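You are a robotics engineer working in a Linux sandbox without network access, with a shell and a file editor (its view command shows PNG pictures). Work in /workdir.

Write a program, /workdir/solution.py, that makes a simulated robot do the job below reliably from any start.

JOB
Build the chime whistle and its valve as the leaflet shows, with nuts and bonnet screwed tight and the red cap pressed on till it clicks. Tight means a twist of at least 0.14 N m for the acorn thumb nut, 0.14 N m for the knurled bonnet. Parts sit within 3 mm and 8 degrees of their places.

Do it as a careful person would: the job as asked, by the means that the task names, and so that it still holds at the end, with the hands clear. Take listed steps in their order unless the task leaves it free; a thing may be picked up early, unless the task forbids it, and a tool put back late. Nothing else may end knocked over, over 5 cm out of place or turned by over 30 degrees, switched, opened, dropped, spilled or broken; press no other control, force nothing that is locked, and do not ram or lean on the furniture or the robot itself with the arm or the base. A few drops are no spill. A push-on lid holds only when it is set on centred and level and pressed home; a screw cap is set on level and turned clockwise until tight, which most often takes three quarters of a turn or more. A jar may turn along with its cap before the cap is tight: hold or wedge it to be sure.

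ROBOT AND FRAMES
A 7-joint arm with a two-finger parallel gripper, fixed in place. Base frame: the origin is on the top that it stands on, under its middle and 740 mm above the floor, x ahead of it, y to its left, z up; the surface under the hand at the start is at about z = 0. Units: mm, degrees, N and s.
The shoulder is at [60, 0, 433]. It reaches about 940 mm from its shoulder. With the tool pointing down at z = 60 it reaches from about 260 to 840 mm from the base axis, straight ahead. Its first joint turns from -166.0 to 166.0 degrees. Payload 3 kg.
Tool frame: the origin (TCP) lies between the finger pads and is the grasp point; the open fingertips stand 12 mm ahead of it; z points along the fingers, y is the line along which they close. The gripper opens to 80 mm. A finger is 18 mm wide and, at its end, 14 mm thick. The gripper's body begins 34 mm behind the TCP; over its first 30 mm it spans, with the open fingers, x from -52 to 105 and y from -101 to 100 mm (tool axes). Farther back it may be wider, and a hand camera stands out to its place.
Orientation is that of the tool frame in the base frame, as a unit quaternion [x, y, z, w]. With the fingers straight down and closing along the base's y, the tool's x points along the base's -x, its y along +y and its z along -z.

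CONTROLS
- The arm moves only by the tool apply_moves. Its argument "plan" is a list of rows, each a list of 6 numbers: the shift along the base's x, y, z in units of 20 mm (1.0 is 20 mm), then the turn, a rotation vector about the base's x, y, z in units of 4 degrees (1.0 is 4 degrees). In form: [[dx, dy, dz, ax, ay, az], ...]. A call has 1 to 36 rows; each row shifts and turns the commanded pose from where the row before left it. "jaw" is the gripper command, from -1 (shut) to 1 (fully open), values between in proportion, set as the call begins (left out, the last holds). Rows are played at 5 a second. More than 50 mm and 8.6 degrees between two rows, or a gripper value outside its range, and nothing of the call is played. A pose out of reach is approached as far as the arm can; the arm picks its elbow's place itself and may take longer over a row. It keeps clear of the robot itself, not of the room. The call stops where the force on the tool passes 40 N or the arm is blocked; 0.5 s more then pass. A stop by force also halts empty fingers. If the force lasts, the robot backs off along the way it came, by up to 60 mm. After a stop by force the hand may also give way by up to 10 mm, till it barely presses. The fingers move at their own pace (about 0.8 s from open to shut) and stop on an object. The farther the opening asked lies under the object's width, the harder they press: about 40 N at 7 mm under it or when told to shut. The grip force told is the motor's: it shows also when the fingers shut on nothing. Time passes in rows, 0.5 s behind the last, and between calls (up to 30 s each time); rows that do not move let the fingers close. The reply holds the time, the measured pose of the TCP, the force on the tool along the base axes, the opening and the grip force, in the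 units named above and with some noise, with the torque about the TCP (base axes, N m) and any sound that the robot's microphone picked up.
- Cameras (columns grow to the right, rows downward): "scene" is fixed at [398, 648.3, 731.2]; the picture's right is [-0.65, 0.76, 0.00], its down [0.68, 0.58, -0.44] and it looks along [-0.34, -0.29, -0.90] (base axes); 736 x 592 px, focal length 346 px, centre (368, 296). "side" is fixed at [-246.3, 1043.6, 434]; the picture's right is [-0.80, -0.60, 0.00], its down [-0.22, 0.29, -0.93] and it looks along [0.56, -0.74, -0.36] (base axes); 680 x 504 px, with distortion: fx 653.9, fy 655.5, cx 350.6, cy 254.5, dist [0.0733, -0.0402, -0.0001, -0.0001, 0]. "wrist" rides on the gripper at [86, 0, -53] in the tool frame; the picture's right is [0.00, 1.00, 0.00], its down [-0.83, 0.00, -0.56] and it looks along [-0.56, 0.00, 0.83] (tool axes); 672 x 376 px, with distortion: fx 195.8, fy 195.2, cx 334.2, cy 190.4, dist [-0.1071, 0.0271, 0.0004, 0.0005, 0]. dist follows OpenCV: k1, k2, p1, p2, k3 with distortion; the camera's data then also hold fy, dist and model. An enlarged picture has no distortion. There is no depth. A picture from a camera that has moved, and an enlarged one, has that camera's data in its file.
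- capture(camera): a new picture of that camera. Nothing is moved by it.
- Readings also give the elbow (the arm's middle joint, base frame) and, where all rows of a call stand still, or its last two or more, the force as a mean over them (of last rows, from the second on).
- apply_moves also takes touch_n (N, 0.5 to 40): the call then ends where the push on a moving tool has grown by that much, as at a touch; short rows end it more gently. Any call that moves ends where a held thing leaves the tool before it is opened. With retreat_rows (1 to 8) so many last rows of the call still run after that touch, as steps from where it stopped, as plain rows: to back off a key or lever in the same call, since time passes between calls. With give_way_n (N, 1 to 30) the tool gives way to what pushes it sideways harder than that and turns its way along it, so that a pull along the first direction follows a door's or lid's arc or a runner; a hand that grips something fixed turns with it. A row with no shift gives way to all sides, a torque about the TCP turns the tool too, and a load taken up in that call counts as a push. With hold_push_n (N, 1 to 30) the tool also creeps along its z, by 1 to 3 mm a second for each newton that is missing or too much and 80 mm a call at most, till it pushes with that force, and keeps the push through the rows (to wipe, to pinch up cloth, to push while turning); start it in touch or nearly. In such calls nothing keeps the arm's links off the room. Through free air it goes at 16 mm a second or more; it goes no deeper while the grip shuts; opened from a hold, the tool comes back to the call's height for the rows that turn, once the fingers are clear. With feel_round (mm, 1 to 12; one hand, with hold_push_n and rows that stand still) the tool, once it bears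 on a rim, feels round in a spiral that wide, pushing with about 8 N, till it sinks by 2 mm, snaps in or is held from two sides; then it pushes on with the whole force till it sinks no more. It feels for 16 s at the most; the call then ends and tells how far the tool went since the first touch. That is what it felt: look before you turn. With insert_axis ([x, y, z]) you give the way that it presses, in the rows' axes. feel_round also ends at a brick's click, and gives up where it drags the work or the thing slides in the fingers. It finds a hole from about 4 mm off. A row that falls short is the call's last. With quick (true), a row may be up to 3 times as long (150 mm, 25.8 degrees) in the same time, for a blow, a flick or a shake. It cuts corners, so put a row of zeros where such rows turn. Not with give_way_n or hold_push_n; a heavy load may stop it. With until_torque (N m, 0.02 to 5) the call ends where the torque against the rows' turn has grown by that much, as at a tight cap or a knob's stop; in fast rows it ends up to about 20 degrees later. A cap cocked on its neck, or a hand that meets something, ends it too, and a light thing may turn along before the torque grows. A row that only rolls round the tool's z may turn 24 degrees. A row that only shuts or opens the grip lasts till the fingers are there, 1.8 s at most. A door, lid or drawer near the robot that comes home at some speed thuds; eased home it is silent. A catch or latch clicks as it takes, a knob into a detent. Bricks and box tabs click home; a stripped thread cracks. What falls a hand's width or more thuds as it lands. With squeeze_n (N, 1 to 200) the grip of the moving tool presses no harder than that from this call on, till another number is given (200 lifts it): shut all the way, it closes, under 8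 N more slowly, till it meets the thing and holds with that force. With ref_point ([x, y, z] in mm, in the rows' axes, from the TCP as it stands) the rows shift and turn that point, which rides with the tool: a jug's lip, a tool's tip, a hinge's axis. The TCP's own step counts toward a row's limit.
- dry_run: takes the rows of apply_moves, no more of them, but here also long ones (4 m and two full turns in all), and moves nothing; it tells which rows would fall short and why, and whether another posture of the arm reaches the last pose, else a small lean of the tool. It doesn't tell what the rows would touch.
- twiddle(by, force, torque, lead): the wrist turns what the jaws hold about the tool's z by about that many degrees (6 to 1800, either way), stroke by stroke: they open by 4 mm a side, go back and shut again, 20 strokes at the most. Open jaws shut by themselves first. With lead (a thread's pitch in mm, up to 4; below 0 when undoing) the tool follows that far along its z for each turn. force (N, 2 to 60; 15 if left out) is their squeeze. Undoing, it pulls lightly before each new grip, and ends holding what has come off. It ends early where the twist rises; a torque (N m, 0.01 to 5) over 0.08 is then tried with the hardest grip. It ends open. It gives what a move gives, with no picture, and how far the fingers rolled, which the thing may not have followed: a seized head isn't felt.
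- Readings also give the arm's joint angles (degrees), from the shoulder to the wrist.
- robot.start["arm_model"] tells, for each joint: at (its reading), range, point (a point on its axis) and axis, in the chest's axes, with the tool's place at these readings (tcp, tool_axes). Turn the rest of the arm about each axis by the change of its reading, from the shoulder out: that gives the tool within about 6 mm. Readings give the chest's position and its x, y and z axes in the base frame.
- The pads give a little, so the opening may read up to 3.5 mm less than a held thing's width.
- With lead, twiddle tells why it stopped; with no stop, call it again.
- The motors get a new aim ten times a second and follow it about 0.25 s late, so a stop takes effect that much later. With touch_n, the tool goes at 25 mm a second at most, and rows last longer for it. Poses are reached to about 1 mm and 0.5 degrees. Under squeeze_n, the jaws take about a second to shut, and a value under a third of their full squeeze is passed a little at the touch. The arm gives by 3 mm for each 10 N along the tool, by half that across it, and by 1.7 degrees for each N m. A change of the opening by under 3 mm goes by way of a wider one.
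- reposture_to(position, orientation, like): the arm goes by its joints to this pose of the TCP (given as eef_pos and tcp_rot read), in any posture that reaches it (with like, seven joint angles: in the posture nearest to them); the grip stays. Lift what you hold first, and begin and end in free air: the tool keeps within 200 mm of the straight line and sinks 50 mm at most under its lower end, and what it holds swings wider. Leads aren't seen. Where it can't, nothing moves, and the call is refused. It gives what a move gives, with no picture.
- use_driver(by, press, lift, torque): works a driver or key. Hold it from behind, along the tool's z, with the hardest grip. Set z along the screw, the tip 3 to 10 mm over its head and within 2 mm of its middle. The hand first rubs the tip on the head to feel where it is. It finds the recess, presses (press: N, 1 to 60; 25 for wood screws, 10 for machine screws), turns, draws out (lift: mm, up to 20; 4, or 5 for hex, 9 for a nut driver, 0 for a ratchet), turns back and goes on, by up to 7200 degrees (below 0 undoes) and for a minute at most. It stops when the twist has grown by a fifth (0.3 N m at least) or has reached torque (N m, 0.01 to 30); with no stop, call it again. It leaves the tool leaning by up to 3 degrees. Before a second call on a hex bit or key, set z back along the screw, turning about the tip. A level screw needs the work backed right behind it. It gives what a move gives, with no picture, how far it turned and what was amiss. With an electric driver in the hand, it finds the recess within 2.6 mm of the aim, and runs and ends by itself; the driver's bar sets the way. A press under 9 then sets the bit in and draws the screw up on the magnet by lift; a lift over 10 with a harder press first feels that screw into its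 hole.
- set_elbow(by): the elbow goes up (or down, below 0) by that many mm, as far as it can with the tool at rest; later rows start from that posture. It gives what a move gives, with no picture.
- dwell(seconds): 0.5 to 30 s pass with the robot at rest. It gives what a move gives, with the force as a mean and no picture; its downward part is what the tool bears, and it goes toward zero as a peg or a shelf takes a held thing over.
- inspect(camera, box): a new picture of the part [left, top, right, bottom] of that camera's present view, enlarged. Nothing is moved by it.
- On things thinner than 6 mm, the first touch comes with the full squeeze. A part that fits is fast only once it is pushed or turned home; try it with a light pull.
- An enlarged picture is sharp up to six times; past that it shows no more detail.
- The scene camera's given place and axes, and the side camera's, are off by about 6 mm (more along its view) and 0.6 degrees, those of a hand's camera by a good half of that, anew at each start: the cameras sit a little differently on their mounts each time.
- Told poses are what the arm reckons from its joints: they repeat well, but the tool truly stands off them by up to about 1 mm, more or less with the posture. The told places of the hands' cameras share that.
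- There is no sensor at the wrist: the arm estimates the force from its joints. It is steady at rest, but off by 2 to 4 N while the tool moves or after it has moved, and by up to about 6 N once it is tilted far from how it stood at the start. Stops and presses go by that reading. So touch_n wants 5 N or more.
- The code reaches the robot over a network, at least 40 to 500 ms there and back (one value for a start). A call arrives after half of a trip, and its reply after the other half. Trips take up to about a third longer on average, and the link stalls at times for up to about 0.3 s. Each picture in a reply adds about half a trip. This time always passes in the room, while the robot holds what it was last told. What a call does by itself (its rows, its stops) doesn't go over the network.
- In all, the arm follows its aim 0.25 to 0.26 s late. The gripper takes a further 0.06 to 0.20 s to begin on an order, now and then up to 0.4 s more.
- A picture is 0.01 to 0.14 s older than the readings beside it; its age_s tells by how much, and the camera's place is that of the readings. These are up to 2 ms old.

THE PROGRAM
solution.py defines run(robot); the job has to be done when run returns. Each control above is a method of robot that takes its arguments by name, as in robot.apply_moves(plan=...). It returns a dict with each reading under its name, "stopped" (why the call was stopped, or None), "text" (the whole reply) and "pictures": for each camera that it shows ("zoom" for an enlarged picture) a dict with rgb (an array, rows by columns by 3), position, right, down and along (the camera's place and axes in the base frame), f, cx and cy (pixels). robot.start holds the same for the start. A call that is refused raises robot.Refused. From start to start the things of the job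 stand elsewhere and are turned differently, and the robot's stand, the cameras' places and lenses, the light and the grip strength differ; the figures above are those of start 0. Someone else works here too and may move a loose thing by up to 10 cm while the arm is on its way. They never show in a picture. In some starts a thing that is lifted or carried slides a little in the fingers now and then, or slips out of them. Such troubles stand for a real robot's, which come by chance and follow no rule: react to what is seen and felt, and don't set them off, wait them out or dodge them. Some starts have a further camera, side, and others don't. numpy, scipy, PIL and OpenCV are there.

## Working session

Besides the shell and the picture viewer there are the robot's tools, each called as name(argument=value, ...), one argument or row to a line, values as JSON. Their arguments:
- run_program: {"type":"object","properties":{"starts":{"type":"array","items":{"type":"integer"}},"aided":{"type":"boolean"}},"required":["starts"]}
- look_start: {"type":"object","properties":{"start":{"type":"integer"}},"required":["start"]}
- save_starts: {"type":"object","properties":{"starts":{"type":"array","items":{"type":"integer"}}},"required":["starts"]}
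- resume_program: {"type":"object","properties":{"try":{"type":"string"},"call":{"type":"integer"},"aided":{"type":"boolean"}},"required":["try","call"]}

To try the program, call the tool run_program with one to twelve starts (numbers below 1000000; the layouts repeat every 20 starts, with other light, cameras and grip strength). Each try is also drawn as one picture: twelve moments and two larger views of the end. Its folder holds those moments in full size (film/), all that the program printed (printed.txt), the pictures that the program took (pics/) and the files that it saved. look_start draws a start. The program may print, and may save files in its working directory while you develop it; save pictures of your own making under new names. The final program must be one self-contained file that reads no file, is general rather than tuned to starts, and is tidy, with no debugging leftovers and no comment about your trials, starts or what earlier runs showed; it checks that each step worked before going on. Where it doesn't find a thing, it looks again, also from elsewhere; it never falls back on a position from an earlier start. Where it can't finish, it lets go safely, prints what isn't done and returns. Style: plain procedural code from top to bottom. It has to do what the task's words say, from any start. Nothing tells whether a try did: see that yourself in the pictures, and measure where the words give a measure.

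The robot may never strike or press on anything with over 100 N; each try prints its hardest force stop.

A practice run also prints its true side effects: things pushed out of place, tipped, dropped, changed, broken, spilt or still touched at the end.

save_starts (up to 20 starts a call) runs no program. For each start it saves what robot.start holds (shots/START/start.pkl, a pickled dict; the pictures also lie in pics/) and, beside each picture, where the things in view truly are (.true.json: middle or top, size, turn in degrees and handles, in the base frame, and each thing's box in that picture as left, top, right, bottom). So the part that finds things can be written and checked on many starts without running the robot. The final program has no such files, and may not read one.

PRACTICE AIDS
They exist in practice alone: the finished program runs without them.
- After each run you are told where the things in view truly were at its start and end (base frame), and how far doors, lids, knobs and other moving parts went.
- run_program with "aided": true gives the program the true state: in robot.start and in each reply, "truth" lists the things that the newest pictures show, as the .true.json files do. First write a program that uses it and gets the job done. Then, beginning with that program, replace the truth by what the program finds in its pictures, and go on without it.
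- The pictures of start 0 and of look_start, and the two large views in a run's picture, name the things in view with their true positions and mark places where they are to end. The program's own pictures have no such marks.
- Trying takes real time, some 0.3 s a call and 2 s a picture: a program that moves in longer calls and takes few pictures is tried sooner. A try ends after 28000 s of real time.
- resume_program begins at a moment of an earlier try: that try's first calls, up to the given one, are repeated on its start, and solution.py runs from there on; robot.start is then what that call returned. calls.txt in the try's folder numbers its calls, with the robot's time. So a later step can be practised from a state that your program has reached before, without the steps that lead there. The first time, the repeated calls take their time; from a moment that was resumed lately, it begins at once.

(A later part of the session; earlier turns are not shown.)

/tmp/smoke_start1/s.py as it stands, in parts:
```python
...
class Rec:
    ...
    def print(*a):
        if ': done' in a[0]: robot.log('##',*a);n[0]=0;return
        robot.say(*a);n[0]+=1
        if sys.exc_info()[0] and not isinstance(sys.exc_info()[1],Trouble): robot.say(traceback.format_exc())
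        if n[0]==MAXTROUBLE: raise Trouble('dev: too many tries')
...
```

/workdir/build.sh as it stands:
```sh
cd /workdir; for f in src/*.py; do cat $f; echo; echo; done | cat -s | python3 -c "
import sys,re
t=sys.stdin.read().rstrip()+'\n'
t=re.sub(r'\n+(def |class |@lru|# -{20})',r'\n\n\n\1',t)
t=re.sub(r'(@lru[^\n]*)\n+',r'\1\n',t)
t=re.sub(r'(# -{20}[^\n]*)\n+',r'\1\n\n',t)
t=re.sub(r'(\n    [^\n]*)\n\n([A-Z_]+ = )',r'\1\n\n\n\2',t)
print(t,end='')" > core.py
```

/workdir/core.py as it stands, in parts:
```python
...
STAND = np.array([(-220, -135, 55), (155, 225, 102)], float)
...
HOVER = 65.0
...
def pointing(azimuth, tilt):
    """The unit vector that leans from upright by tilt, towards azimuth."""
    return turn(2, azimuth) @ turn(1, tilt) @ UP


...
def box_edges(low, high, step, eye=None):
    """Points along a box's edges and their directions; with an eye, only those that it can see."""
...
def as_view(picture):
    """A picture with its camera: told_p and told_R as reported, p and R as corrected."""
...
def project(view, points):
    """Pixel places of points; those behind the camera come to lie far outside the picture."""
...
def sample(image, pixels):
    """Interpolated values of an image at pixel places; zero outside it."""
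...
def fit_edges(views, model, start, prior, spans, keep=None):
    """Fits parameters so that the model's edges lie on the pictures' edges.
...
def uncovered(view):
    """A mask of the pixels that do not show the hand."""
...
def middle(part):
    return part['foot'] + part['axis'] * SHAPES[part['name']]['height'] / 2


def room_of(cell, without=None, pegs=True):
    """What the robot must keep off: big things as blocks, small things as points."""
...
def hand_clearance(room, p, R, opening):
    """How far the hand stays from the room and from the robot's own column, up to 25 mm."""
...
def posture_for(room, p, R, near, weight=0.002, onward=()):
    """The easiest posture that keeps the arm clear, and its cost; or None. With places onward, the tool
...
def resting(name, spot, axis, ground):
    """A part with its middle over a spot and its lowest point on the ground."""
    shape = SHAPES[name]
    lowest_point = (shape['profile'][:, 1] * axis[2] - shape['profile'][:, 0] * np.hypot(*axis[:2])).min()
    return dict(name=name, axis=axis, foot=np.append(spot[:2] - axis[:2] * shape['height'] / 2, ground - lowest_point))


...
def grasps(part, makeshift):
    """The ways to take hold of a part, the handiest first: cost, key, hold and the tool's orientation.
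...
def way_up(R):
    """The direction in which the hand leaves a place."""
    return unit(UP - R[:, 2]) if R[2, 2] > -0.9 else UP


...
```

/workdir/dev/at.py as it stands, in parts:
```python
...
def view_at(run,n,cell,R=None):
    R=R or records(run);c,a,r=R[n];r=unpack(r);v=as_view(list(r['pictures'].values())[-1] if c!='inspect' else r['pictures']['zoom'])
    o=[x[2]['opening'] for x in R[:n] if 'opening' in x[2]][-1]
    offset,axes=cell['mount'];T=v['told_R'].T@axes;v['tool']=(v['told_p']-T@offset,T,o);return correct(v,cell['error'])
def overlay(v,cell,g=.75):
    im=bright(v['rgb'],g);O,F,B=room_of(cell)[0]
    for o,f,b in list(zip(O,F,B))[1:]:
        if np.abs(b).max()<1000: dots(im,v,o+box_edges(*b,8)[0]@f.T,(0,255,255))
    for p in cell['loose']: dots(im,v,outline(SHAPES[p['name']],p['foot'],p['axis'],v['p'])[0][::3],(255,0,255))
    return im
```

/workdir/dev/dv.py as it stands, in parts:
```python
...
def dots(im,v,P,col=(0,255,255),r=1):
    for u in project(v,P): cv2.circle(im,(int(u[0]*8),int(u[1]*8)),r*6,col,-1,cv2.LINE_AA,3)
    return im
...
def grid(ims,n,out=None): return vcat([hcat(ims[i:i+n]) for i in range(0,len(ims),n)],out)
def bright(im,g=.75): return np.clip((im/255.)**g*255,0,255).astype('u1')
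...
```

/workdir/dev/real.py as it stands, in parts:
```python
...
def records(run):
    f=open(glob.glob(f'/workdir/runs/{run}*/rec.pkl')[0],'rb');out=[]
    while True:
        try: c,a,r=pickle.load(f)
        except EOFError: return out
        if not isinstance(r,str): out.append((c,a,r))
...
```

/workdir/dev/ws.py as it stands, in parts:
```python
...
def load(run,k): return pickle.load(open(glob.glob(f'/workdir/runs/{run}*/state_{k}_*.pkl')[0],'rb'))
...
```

View /tmp/a.png

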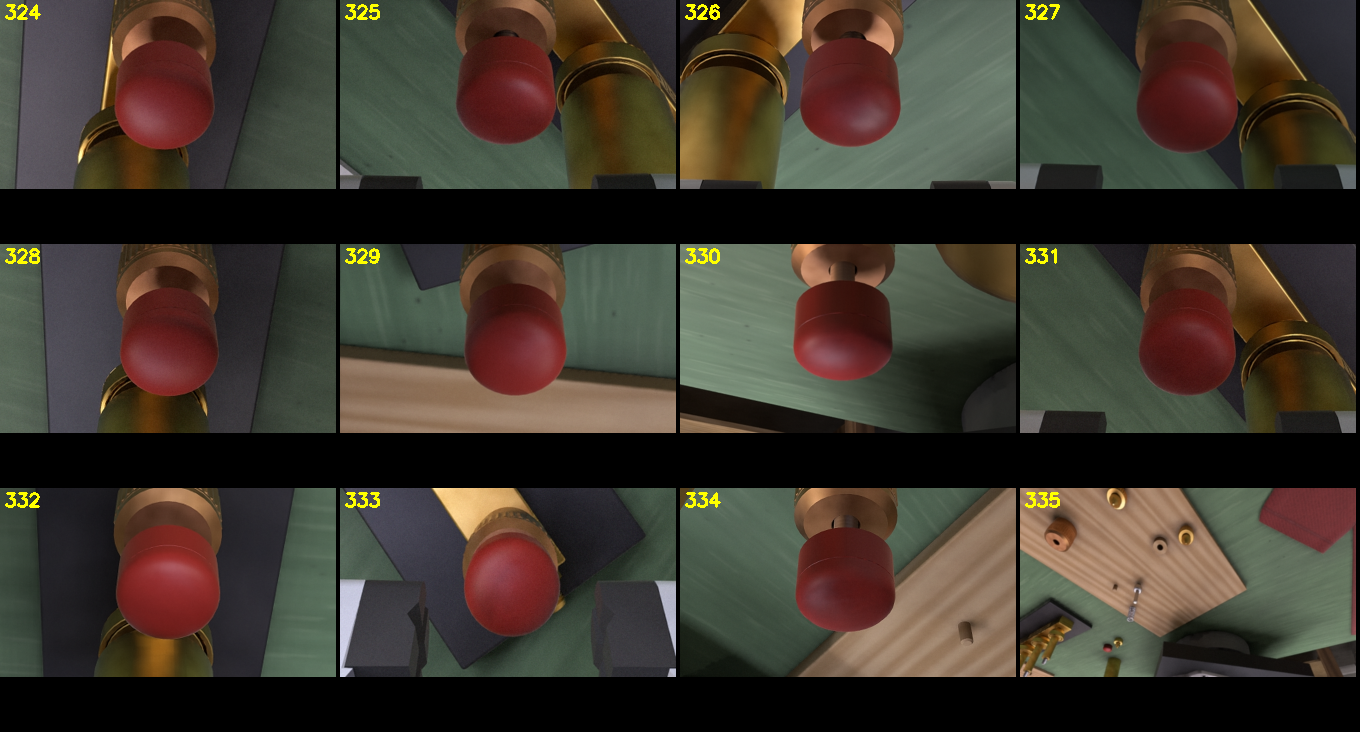

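View /workdir/runs/034_start335/film.png

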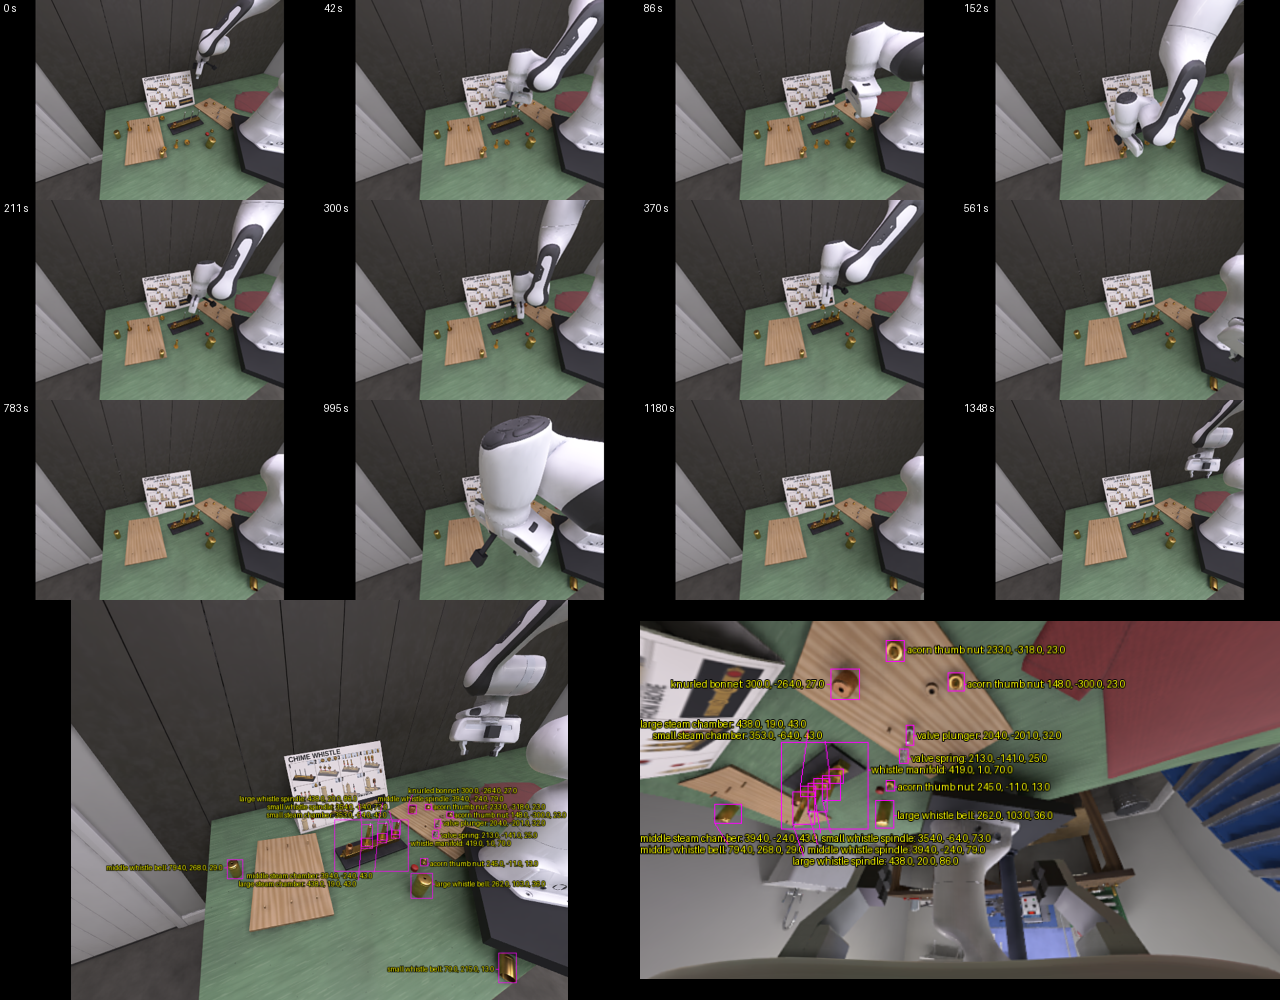

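```bash
cd /workdir; cat dev/at.py | head -80; ls runs/033_start315 | head -40; awk '{print}' runs/034_start332/calls.txt | sed -n 425,690p | awk '{printf "%s:%s:%s ", $1,$2,substr($4,1,3)}' | fold -w 220
```

```text
"""the cell of a recorded run at call n (replayed with the run's own code, or with core if own=False)"""
import sys,os,re,types;sys.path.insert(0,'/workdir/dev')
from real import *
def own_code(run):
    t=open(glob.glob(f'/workdir/runs/{run}*/solution.py')[0]).read().split('# ---- practice tracing')[0]
    m=types.ModuleType('own');exec(compile(t,'own','exec'),m.__dict__)
    if '## DROP' in open(glob.glob(f'/workdir/runs/{run}*/trace.txt')[0]).read(): ti=m.tighten;m.tighten=lambda c,s:None if s['name']=='nut' else ti(c,s)
    return m
def cell_at(run,n,own=True,hooks=None,cache=True):
    c=f'/tmp/cell_{run}_{n}.pkl'
    if cache and own and not hooks and os.path.exists(c): return pickle.load(open(c,'rb'))
    m=own_code(run) if own else core
    S=sorted((int(f[:-4].split('_')[-1]),int(f.split('_')[-2]),f) for f in glob.glob(f'/workdir/runs/{run}*/state_*.pkl'))
    S=[s for s in S if s[0]<=n];rb=Replay(run,n)
    if hooks: hooks(m,rb)
    try:
        if S:
            cell=pickle.load(open(S[-1][2],'rb'));cell['robot']=rb
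            while rb.n<S[-1][0]: rb.n+=not isinstance(pickle.load(rb.f)[2],str)
            m.carry_out(cell,m.STEPS[S[-1][1]])
        else:
            cell=m.new_cell(rb);m.search(cell,list(m.SHAPES),m.specks(cell,m.survey_furniture(cell)),10)
    except (Replay.End,m.Trouble): pass
    cell={k:v for k,v in cell.items() if k!='robot'};cell['truth']=rb.truth
    if own: pickle.dump(cell,open(c,'wb'))
    return cell
def view_at(run,n,cell,R=None):
    R=R or records(run);c,a,r=R[n];r=unpack(r);v=as_view(list(r['pictures'].values())[-1] if c!='inspect' else r['pictures']['zoom'])
    o=[x[2]['opening'] for x in R[:n] if 'opening' in x[2]][-1]
    offset,axes=cell['mount'];T=v['told_R'].T@axes;v['tool']=(v['told_p']-T@offset,T,o);return correct(v,cell['error'])
def overlay(v,cell,g=.75):
    im=bright(v['rgb'],g);O,F,B=room_of(cell)[0]
    for o,f,b in list(zip(O,F,B))[1:]:
        if np.abs(b).max()<1000: dots(im,v,o+box_edges(*b,8)[0]@f.T,(0,255,255))
    for p in cell['loose']: dots(im,v,outline(SHAPES[p['name']],p['foot'],p['axis'],v['p'])[0][::3],(255,0,255))
    return im
calls.txt
film
film.png
pics
printed.txt
rec.pkl
solution.py
state_0_54.pkl
state_10_339.pkl
state_11_404.pkl
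state_12_465.pkl
state_13_487.pkl
state_14_513.pkl
state_15_590.pkl
state_1_78.pkl
state_2_101.pkl
state_3_124.pkl
state_4_148.pkl
state_5_171.pkl
state_6_196.pkl
state_7_218.pkl
state_8_243.pkl
state_9_270.pkl
trace.txt
425:712.1:app 426:713.1:app 427:713.2:ins 428:714.7:app 429:715.9:app 430:717.9:rep 431:719.8:rep 432:721.0:app 433:721.0:ins 434:722.8:app 435:722.9:ins 436:723.1:ins 437:724.0:app 438:725.2:app 439:726.4:app 440:727.1:
app 441:732.7:app 442:734.6:app 443:735.6:app 444:736.8:app 445:736.9:ins 446:738.2:app 447:741.6:rep 448:745.0:rep 449:746.4:app 450:746.5:ins 451:748.4:app 452:750.3:app 453:753.7:app 454:757.5:app 455:760.9:app 456:76
4.6:app 457:768.0:app 458:771.2:app 459:774.4:app 460:777.7:app 461:780.8:app 462:784.0:app 463:787.3:app 464:790.5:app 465:793.7:app 466:797.0:app 467:800.4:app 468:803.8:app 469:807.1:app 470:810.2:app 471:813.4:app 47
2:816.8:app 473:819.4:app 474:820.4:app 475:822.1:app 476:824.9:app 477:826.8:app 478:828.6:app 479:831.2:app 480:832.6:app 481:834.5:app 482:836.8:app 483:837.9:app 484:839.4:app 485:842.0:app 486:844.6:app 487:846.5:ap
p 488:847.7:app 489:848.4:app 490:850.0:app 491:853.0:app 492:854.0:app 493:855.8:app 494:858.3:app 495:859.8:app 496:861.6:app 497:863.8:app 498:865.4:app 499:867.1:app 500:869.3:app 501:870.3:app 502:872.1:app 503:874.
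8:app 504:877.8:app 505:880.4:app 506:882.9:app 507:885.7:app 508:887.3:app 509:889.1:app 510:891.5:app 511:892.6:app 512:894.5:app 513:896.8:app 514:897.8:app 515:899.5:app 516:902.5:app 517:904.3:app 518:906.1:app 519:
908.7:app 520:911.5:app 521:913.9:app 522:914.9:app 523:915.6:app 524:917.6:app 525:919.8:app 526:922.1:app 527:923.9:app 528:927.0:app 529:928.6:app 530:930.4:app 531:932.6:app 532:933.5:app 533:935.3:app 534:938.1:app 
535:939.6:app 536:941.3:app 537:942.3:app 538:943.5:app 539:944.9:rep 540:946.2:app 541:946.3:ins 542:948.5:app 543:950.5:app 544:953.3:app 545:956.3:app 546:959.4:app 547:962.1:app 548:964.9:app 549:967.7:app 550:970.0:
app 551:971.2:app 552:973.0:app 553:975.4:app 554:976.4:app 555:978.2:app 556:980.9:app 557:981.9:app 558:983.7:app 559:986.3:app 560:987.4:app 561:989.1:app 562:991.7:app 563:994.3:app 564:997.1:app 565:999.8:app 566:10
01.9:app 567:1002.9:app 568:1004.7:app 569:1006.8:app 570:1007.8:app 571:1009.6:app 572:1011.9:app 573:1013.0:app 574:1014.8:app 575:1017.0:app 576:1018.0:app 577:1019.8:app 578:1022.6:app 579:1025.2:app 580:1027.9:app 5
81:1030.7:app 582:1033.3:app 583:1034.4:app 584:1036.3:app 585:1038.9:app 586:1040.1:app 587:1041.9:app 588:1044.5:app 589:1045.5:app 590:1047.3:app 591:1049.6:app 592:1050.8:app 593:1052.6:app 594:1055.2:app 595:1057.8:
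app 596:1060.5:app 597:1063.1:app 598:1065.7:app 599:1066.7:app 600:1068.5:app 601:1071.1:app 602:1072.1:app 603:1073.9:app 604:1076.6:app 605:1077.6:app 606:1079.4:app 607:1081.8:app 608:1083.3:app 609:1084.9:app 610:10
85.8:app 611:1087.0:app 612:1088.5:rep 613:1089.9:app 614:1090.0:ins 615:1092.2:app 616:1094.2:app 617:1096.9:app 618:1099.5:app 619:1102.3:app 620:1105.0:app 621:1108.1:app 622:1110.9:app 623:1113.5:app 624:1114.4:app 6
25:1116.2:app 626:1118.5:app 627:1119.5:app 628:1121.3:app 629:1122.8:app 630:1123.9:app 631:1124.7:app 632:1125.7:app 633:1126.9:app 634:1127.0:ins 635:1127.7:ins 636:1132.2:rep 637:1135.5:rep 638:1137.2:app 639:1137.4:
ins 640:1139.2:app 641:1141.0:app 642:1142.0:app 643:1142.1:ins 644:1143.5:app 645:1145.0:app 646:1146.6:rep 647:1148.0:app 648:1148.0:ins 649:1150.3:app 650:1150.4:ins 651:1150.6:ins 652:1151.6:app 653:1152.7:app 654:11
54.3:app 655:1155.3:app 656:1156.3:app 657:1157.4:app 658:1157.5:ins 659:1159.2:app 660:1161.8:rep 661:1163.4:app 662:1163.5:ins 663:1165.3:app 664:1167.1:app 665:1168.3:app 666:1168.3:ins 667:1169.7:app 668:1170.8:app 6
69:1172.8:rep 670:1174.6:rep 671:1175.8:app 672:1175.9:ins 673:1178.3:app 674:1178.4:ins 675:1178.5:ins 676:1179.4:app 677:1180.6:app 678:1181.8:app 679:1182.8:app 680:1183.8:app 681:1184.8:app 682:1185.9:app 683:1186.0:
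ins 684:1191.3:app 685:1193.4:rep 686:1195.0:app 687:1195.1:ins 688:1196.7:app 689:1198.5:app 690:1199.7:app 
```

```bash
cd /workdir; python3 - <<'E'
import cv2,glob,json,numpy as np
d='runs/034_start335/'
fs=sorted(glob.glob(d+'pics/*.png'))
print([f.split('/')[-1][:-4] for f in fs if int(f.split('/')[-1][:3])>270])
E
sed -n 215,300p runs/034_start335/calls.txt | awk '{printf "%s:%s:%s ", $1,$2,substr($4,1,3)}' | fold -w 220
```

```text
['272_zoom', '273_zoom', '277_zoom', '278_zoom', '282_zoom', '283_zoom', '287_zoom', '288_zoom', '292_zoom', '293_zoom', '297_zoom', '298_zoom', '299_zoom', '303_zoom', '304_zoom', '307_zoom', '308_zoom', '345_zoom', '346_zoom', '347_zoom', '348_zoom', '352_zoom', '353_zoom', '354_zoom', '356_zoom', '357_zoom', '359_zoom', '360_zoom', '364_zoom', '365_zoom', '368_zoom', '369_zoom', '373_zoom', '374_zoom', '376_zoom', '377_zoom', '378_zoom', '380_zoom', '381_zoom', '386_zoom', '387_zoom', '391_zoom', '392_zoom', '457_zoom', '458_zoom', '459_zoom', '463_zoom', '467_wrist', '470_wrist', '474_wrist', '476_zoom', '477_zoom', '480_zoom', '481_zoom', '485_zoom', '486_zoom', '489_zoom', '490_zoom', '494_zoom', '495_zoom', '498_zoom', '499_zoom', '501_zoom', '502_zoom', '504_zoom', '505_zoom', '506_zoom', '509_zoom']
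215:432.6:ins 216:434.9:rep 217:435.4:ins 218:441.2:rep 219:441.6:ins 220:446.0:rep 221:446.4:ins 222:450.4:rep 223:450.9:ins 224:452.0:ins 225:455.8:app 226:456.2:ins 227:457.4:ins 228:488.8:app 229:491.1:rep 230:493.3:
rep 231:493.8:ins 232:495.0:ins 233:526.3:app 234:528.0:rep 235:528.5:ins 236:529.7:ins 237:561.0:app 238:563.2:rep 239:563.7:ins 240:565.1:ins 241:596.4:app 242:598.7:rep 243:599.1:ins 244:600.5:ins 245:631.9:app 246:63
4.6:rep 247:635.0:ins 248:636.3:ins 249:667.7:app 250:669.2:rep 251:669.6:ins 252:670.9:ins 253:672.5:ins 254:703.8:app 255:705.9:rep 256:706.3:ins 257:707.5:ins 258:738.0:app 259:740.2:rep 260:740.7:ins 261:742.4:ins 26
2:773.8:app 263:778.1:rep 264:780.9:rep 265:782.7:rep 266:784.6:app 267:786.5:app 268:788.5:app 269:790.7:app 270:792.8:app 271:794.8:app 272:796.8:app 273:798.7:app 274:800.2:app 275:801.8:app 276:803.4:app 277:804.9:ap
p 278:806.5:app 279:806.9:ins 280:808.5:ins 281:811.6:ins 282:815.1:ins 283:821.0:rep 284:825.4:rep 285:825.8:ins 286:827.4:ins 287:830.8:ins 288:834.3:rep 289:834.8:ins 290:836.1:ins 291:840.2:rep 292:840.6:ins 293:842.
0:ins 294:873.3:app 295:875.4:rep 296:875.8:ins 297:877.2:ins 298:908.5:app 299:910.7:rep 300:911.1:ins 
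```

```bash
cd /workdir; ls runs/034_start332/pics | grep png | awk -F_ '$1>440 && $1<645' | tr '\n' ' '; python3 - <<'E'
import cv2,glob,json,numpy as np
fs=[f for f in sorted(glob.glob('runs/034_start332/pics/*.png')) if 440<int(f.split('/')[-1][:3])<640]
ims=[]
for f in fs:
    im=cv2.imread(f); im=(255*(im/255)**.7).astype(np.uint8); cv2.putText(im,f[-12:-9],(4,18),0,.6,(0,255,255),2); ims.append(cv2.resize(im,(672,376)))
while len(ims)%2: ims.append(ims[0]*0)
cv2.imwrite('/tmp/a.png',np.vstack([np.hstack(ims[i:i+2]) for i in range(0,len(ims),2)]))
E
```

```text
467_zoom.png 468_zoom.png 471_zoom.png 475_zoom.png 481_zoom.png 483_zoom.png 484_zoom.png 494_zoom.png 499_zoom.png 595_zoom.png 
```

View /tmp/a.png

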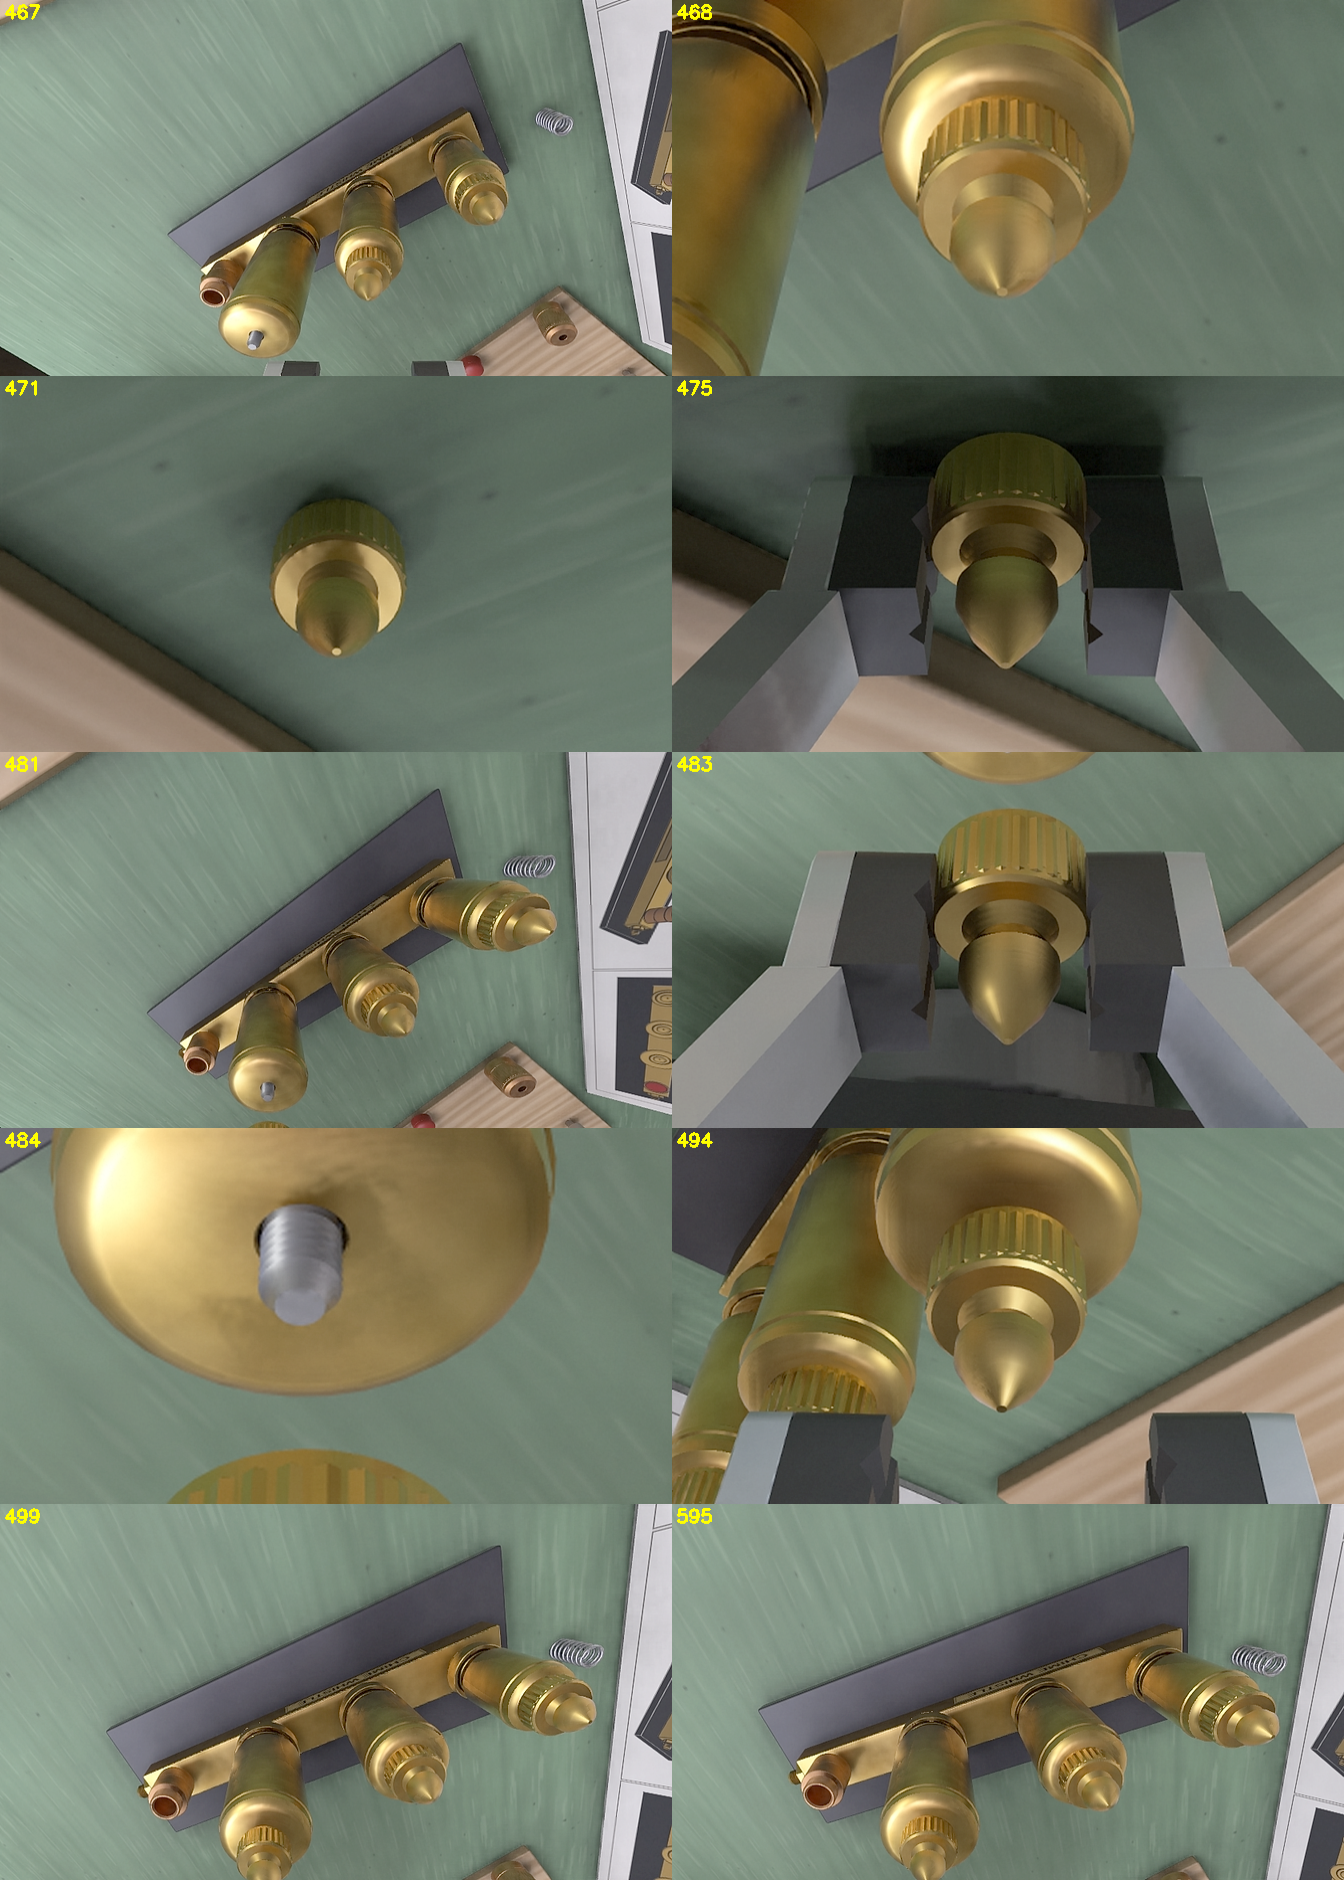

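```bash
cd /workdir; cat > /tmp/t335.py <<'E'
from at import *
import time
cell=pickle.load(open('runs/033_start315/state_6_196.pkl','rb'))
print(cell['manifold'],cell['boards'],cell['wall'])
cell['loose']=[p for p in cell['loose'] if p['name']!='small bell']
for p in cell['loose']: print(p['name'],middle(p).round())
import json
for f in ('273','278','283','288'):
    j=json.load(open(f'runs/034_start335/pics/{f}_zoom.json'));print({k:j[k] for k in j if k in('position','along')})
ims=[]
for f in ('272','273','277','278','282','283'):
    j=json.load(open(f'runs/034_start335/pics/{f}_zoom.json'));j['rgb']=cv2.imread(f'runs/034_start335/pics/{f}_zoom.png')[...,::-1]
    v=as_view(j);im=overlay(v,cell);dots(im,v,box_edges(STAND[0]*[1,1,0],STAND[1]*[1,1,0],8)[0],(255,0,0));ims.append(txt(im,(f,)))
grid(ims,2,'/tmp/b.png')
E
dev/py /tmp/t335.py
```

```text
[418.62   1.75  44.76] [array([ 206.56, -235.46,  144.78]), array([638.86, 198.52, 123.62])] [ 694.18 -269.07  -45.03]
middle bell [794. 268.  29.]
large bell [260. 104.  36.]
nut [244.  -9.  13.]
cap [272.  27.   8.]
bonnet [ 299. -262.   27.]
nut [ 232. -316.   23.]
spring [ 213. -140.   25.]
plunger [ 204. -199.   32.]
nut [ 148. -299.   23.]
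{'position': [111.5, 397.3, 324.3], 'along': [-0.0903, -0.6915, -0.7167]}
{'position': [189.8, 364.9, 324.1], 'along': [-0.425, -0.5545, -0.7155]}
{'position': [27.3, 386.4, 324.3], 'along': [0.2699, -0.6413, -0.7182]}
{'position': [306.3, 324.6, 275.3], 'along': [-0.7851, -0.3278, -0.5254]}
```

View /tmp/b.png

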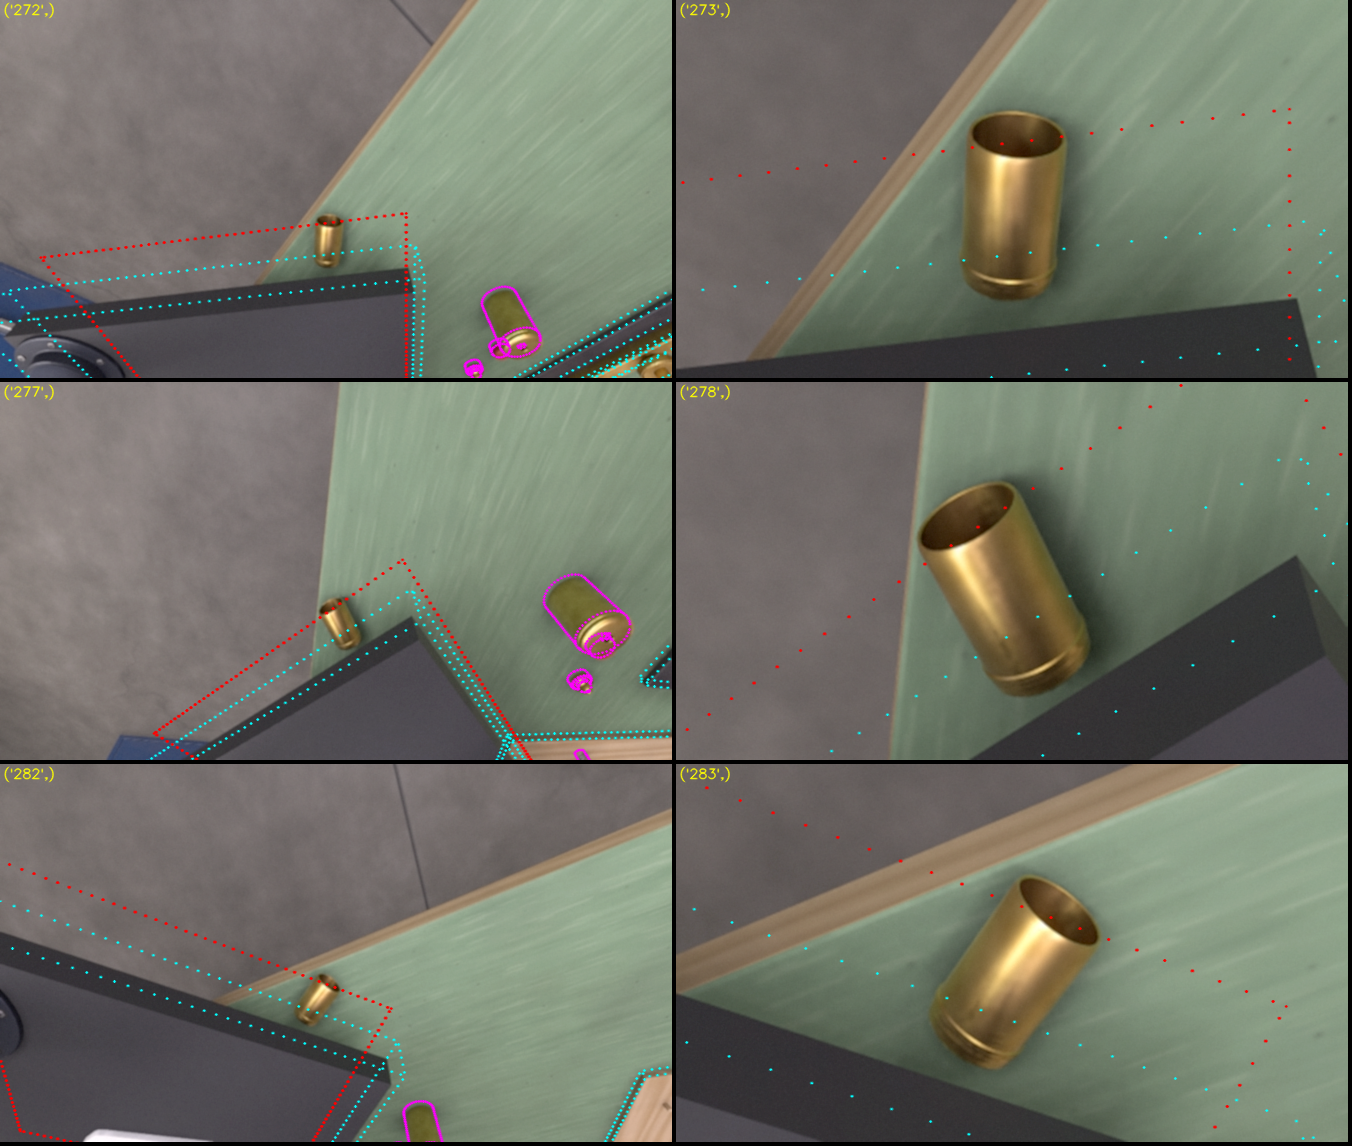

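```bash
cd /workdir; cat > /tmp/t335b.py <<'E'
from at import *
import time,collections
cell=pickle.load(open('runs/033_start315/state_6_196.pkl','rb'))
cell['loose']=[p for p in cell['loose'] if p['name']!='small bell']
part=resting('small bell',np.array([79,215,0.]),pointing(-100,90),0);part['merit']=.8
cell['loose'].append(part)
room=room_of(cell,part)
t=time.time();G=grasps(part,True);print(len(G),time.time()-t)
rows=[]
for cost,key,hold,R in G:
    p=part['foot']-R@hold['foot'];o=hold['width']+8
    c=hand_clearance(room,p,R,o)
    if c>-6:
        w=way_up(R);c2=min(hand_clearance(room,p+d*w,R,o) for d in (12,30,HOVER));c3=min(hand_clearance(room,p-d*R[:,2],R,o) for d in (12,30,HOVER))
        pf=posture_for(room,p,R,cell['joints'],onward=[p+HOVER*w])
        rows.append((round(c,1),round(c2,1),round(c3,1),key,round(cost,1),np.round(R[:,2],2),pf and round(pf[1],1)))
rows.sort(key=lambda r:-r[0])
for r in rows[:25]: print(r)
print(len(rows))
E
dev/py /tmp/t335b.py; grep -n "STAND" src/*.py dev/*.py | cut -c1-170
```

```text
2058 0.2014777660369873
(np.float64(-4.2), np.float64(-5.9), np.float64(-5.3), (128, (21, 26), 0, 8), np.float64(8.0), array([-0.11, -0.61, -0.79]), np.float64(0.4))
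(np.float64(-4.2), np.float64(-2.7), np.float64(0.8), (128, (14, 26), 0, 8), np.float64(8.4), array([-0.11, -0.61, -0.79]), np.float64(0.4))
(np.float64(-5.4), np.float64(-6.8), np.float64(-5.5), (128, (21, 26), 0, 6), np.float64(7.4), array([-0.11, -0.61, -0.79]), np.float64(0.4))
(np.float64(-5.4), np.float64(-3.9), np.float64(-0.5), (128, (14, 26), 0, 6), np.float64(7.8), array([-0.11, -0.61, -0.79]), np.float64(0.4))
4
src/12_fixtures.py:10:STAND = np.array([(-220, -135, 55), (155, 225, 102)], float)
src/42_room.py:12:    blocks = [(np.zeros(3), np.eye(3), np.array([(-3000, -3000, -500), (3000, 3000, 0.3)])), (np.zeros(3), np.eye(3), STAND)]
src/45_furniture.py:111:    cell['table'], cell['boards'] = (top & (box_distance(MAP, *STAND[:, :2]) > -40)).astype(np.float32), []
src/47_parts.py:54:    plain = [box_edges(STAND[0] - 8, STAND[1] + 8, 40)[0], placed(cell['manifold'], corners(PLATE[0] - 2, PLATE[1] + 2))]
src/60_plan.py:3:STANDING_LEANS = (0, 10, -12, 20, -20, 27, -27, 34, -33, 41, 48, 60)
src/60_plan.py:102:    leans = STANDING_LEANS if tilt < 8 else UPTURNED_LEANS if tilt > 160 else range(-128 if makeshift else -72, 130, 8)
dev/mc.py:11:            if box_distance(relative(cell['leaflet'],P*[1,1,0]),*EASEL[0]).min()<10 or box_distance(relative(cell['manifold'],P*[1,1,0]),*PLATE).min()<10 or 
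dev/mock.py:41:        box(w['leaflet'],LEAFLET,(255,255,255),turn(1,LEAFLET_LEAN));box([0,0,0],STAND,(50,50,55))
```

```bash
cd /workdir; cat > /tmp/tstand.py <<'E'
from at import *
ims=[]
for run in ['033_start%d'%s for s in range(312,324)]:
    cell=pickle.load(open(glob.glob(f'runs/{run}/state_0_*.pkl')[0],'rb'))
    R=[];f=open(f'runs/{run}/rec.pkl','rb')
    R=records(run)
    ns=[n for n,r in enumerate(R[:14]) if r[0]=='capture'][:3]
    views=[view_at(run,n,cell,R) for n in ns]
    # ortho picture at z=97
    x,y=np.meshgrid(np.arange(-260,260,1.5),np.arange(300,-260,-1.5))
    P=np.dstack([x,y,0*x+97]);acc=0;ws=1e-6
    for v in views:
        px=project(v,P);w=(sample(uncovered(v),px)>.99)*1.0
        acc=acc+w[...,None]*sample(v['rgb'].astype(np.float32),px);ws=ws+w
    im=bright((acc/ws[...,None]).astype(np.uint8),.6).copy()
    q=lambda a:(int((a[0]+260)/1.5),int((300-a[1])/1.5))
    cv2.rectangle(im,q(STAND[0]),q(STAND[1]),(0,255,255),1)
    ims.append(txt(im,(run[-3:],)))
grid(ims,4,'/tmp/a.png')
E
dev/py /tmp/tstand.py
```

```text
(no output)
```

View /tmp/a.png

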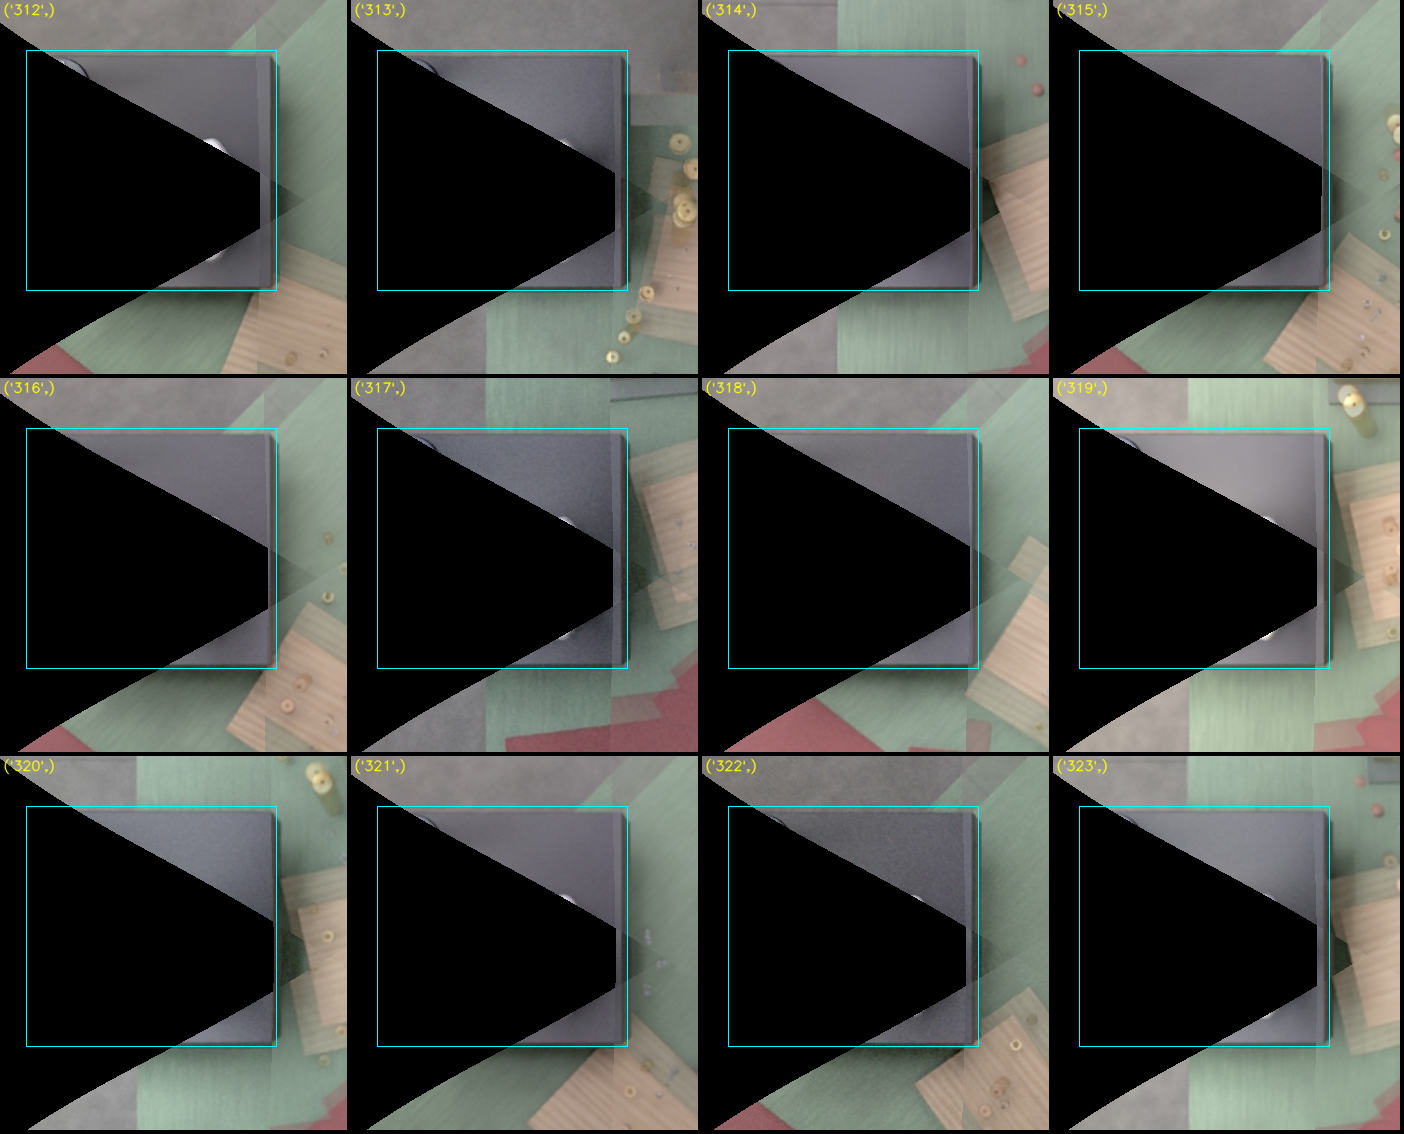

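```bash
cd /workdir; cat > /tmp/t335c.py <<'E'
from at import *
import json,core
cell=pickle.load(open('runs/033_start315/state_6_196.pkl','rb'))
views=[]
for f in ('272','277','282','287','292','297','273','278','283'):
    j=json.load(open(f'runs/034_start335/pics/{f}_zoom.json'));j['rgb']=np.ascontiguousarray(cv2.imread(f'runs/034_start335/pics/{f}_zoom.png')[...,::-1])
    views.append(as_view(j))
def pts(v,eye=None):
    lo,hi=np.array([-100,100,v[2]]),np.array([v[0],v[1],v[3]])
    s=np.linspace(0,1,40)[:,None];P=[];T=[]
    for z in (v[2],v[3]):
        P+=[np.array([-60,v[1],z])+s*[v[0]+60,0,0]];T+=[np.tile([1.,0,0],(40,1))]
    P+=[np.array([v[0],100,v[3]])+s*[0,v[1]-100,0]];T+=[np.tile([0,1.,0],(40,1))]
    P+=[np.array([v[0],v[1],v[2]])+s*[0,0,v[3]-v[2]]];T+=[np.tile([0,0,1.],(40,1))]
    return np.vstack(P),np.vstack(T)
def model(view,v):
    P,T=pts(v);return P,T,lambda o:project(view,pts(o)[0])
for z0 in (65,75,85):
    v,s,_=fit_edges(views,model,np.array([149.,218,z0,98]),[8,8,10,6],[10,8,6,4,3,2,1.5,1]);print(v.round(1),s)
ims=[]
for view in views[:6]:
    im=bright(view['rgb'],.6);dots(im,view,pts(v)[0],(0,255,255));ims.append(im)
grid(ims,2,'/tmp/a.png')
E
dev/py /tmp/t335c.py
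sed -i 's/range(-128 if makeshift else -72, 130, 8)/range(-128, 154, 8) if makeshift else range(-72, 130, 8)/' src/60_plan.py; sh build.sh; dev/py /tmp/t335b.py
```

```text
[147.1 214.8  72.5 105.2] 0.8789459267504038
[147.1 214.8  72.6 105.2] 0.8789942171982605
[147.1 214.8  72.6 105.3] 0.8790270369681499
2245 0.2045607566833496
(np.float64(1.4), np.float64(3.3), np.float64(8.4), (144, (14, 26), np.float64(-5.5), 8), np.float64(11.6), array([-0.14, -0.8 , -0.59]), np.float64(0.4))
(np.float64(-1.4), np.float64(4.3), np.float64(6.9), (136, (14, 26), 0, 8), np.float64(9.3), array([-0.12, -0.71, -0.69]), np.float64(0.4))
(np.float64(-2.7), np.float64(-2.6), np.float64(1.3), (136, (21, 26), 0, 8), np.float64(8.9), array([-0.12, -0.71, -0.69]), np.float64(0.4))
(np.float64(-2.8), np.float64(-4.0), np.float64(-0.1), (136, (21, 26), 0, 6), np.float64(8.3), array([-0.12, -0.71, -0.69]), np.float64(0.4))
(np.float64(-2.8), np.float64(2.9), np.float64(5.5), (136, (14, 26), 0, 6), np.float64(8.7), array([-0.12, -0.71, -0.69]), np.float64(0.4))
(np.float64(-3.1), np.float64(-4.8), np.float64(-0.6), (144, (30, 26), 0, 8), np.float64(9.4), array([-0.14, -0.8 , -0.59]), np.float64(0.4))
(np.float64(-3.1), np.float64(3.5), np.float64(4.0), (144, (21, 26), 0, 8), np.float64(9.8), array([-0.14, -0.8 , -0.59]), np.float64(0.4))
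(np.float64(-3.1), np.float64(7.6), np.float64(4.0), (144, (14, 26), 0, 8), np.float64(10.2), array([-0.14, -0.8 , -0.59]), np.float64(0.4))
(np.float64(-3.5), np.float64(-7.5), np.float64(-5.5), (136, (30, 26), 0, 8), np.float64(8.5), array([-0.12, -0.71, -0.69]), np.float64(0.4))
(np.float64(-3.8), np.float64(-8.9), np.float64(-5.8), (136, (30, 26), 0, 6), np.float64(7.9), array([-0.12, -0.71, -0.69]), np.float64(0.4))
(np.float64(-4.0), np.float64(-6.3), np.float64(1.8), (144, (30, 26), np.float64(-5.5), 8), np.float64(11.6), array([-0.29, -0.77, -0.57]), np.float64(0.5))
(np.float64(-4.0), np.float64(-4.1), np.float64(2.8), (144, (21, 26), np.float64(-5.5), 8), np.float64(12.0), array([ 0.01, -0.82, -0.57]), np.float64(0.5))
(np.float64(-4.0), np.float64(-2.0), np.float64(2.8), (144, (21, 26), np.float64(-5.5), 8), np.float64(12.0), array([-0.29, -0.77, -0.57]), np.float64(0.5))
(np.float64(-4.0), np.float64(-2.0), np.float64(2.8), (144, (14, 26), np.float64(-5.5), 8), np.float64(12.4), array([ 0.01, -0.82, -0.57]), np.float64(0.5))
(np.float64(-4.0), np.float64(2.8), np.float64(2.8), (144, (14, 26), np.float64(-5.5), 8), np.float64(12.4), array([-0.29, -0.77, -0.57]), np.float64(0.5))
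(np.float64(-4.1), np.float64(-0.4), np.float64(4.4), (136, (14, 26), np.float64(-5.5), 8), np.float64(10.6), array([-0.12, -0.71, -0.69]), np.float64(0.4))
(np.float64(-4.2), np.float64(-5.9), np.float64(-5.3), (128, (21, 26), 0, 8), np.float64(8.0), array([-0.11, -0.61, -0.79]), np.float64(0.4))
(np.float64(-4.2), np.float64(-2.7), np.float64(0.8), (128, (14, 26), 0, 8), np.float64(8.4), array([-0.11, -0.61, -0.79]), np.float64(0.4))
(np.float64(-4.2), np.float64(-5.3), np.float64(-2.2), (144, (30, 26), 0, 6), np.float64(8.9), array([-0.14, -0.8 , -0.59]), np.float64(0.4))
(np.float64(-4.2), np.float64(2.5), np.float64(2.8), (144, (21, 26), 0, 6), np.float64(9.3), array([-0.14, -0.8 , -0.59]), np.float64(0.4))
(np.float64(-4.2), np.float64(6.4), np.float64(2.8), (144, (14, 26), 0, 6), np.float64(9.7), array([-0.14, -0.8 , -0.59]), np.float64(0.4))
(np.float64(-4.4), np.float64(-1.0), np.float64(5.1), (144, (21, 26), np.float64(-5.5), 8), np.float64(11.2), array([-0.14, -0.8 , -0.59]), np.float64(0.4))
(np.float64(-4.8), np.float64(-4.1), np.float64(-0.7), (136, (21, 26), np.float64(-5.5), 8), np.float64(11.1), array([-0.3 , -0.68, -0.67]), np.float64(0.6))
(np.float64(-4.8), np.float64(-3.7), np.float64(3.2), (136, (14, 26), np.float64(-5.5), 8), np.float64(11.5), array([ 0.05, -0.74, -0.67]), np.float64(0.5))
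(np.float64(-4.8), np.float64(1.0), np.float64(3.2), (136, (14, 26), np.float64(-5.5), 8), np.float64(11.5), array([-0.3 , -0.68, -0.67]), np.float64(0.6))
32
```

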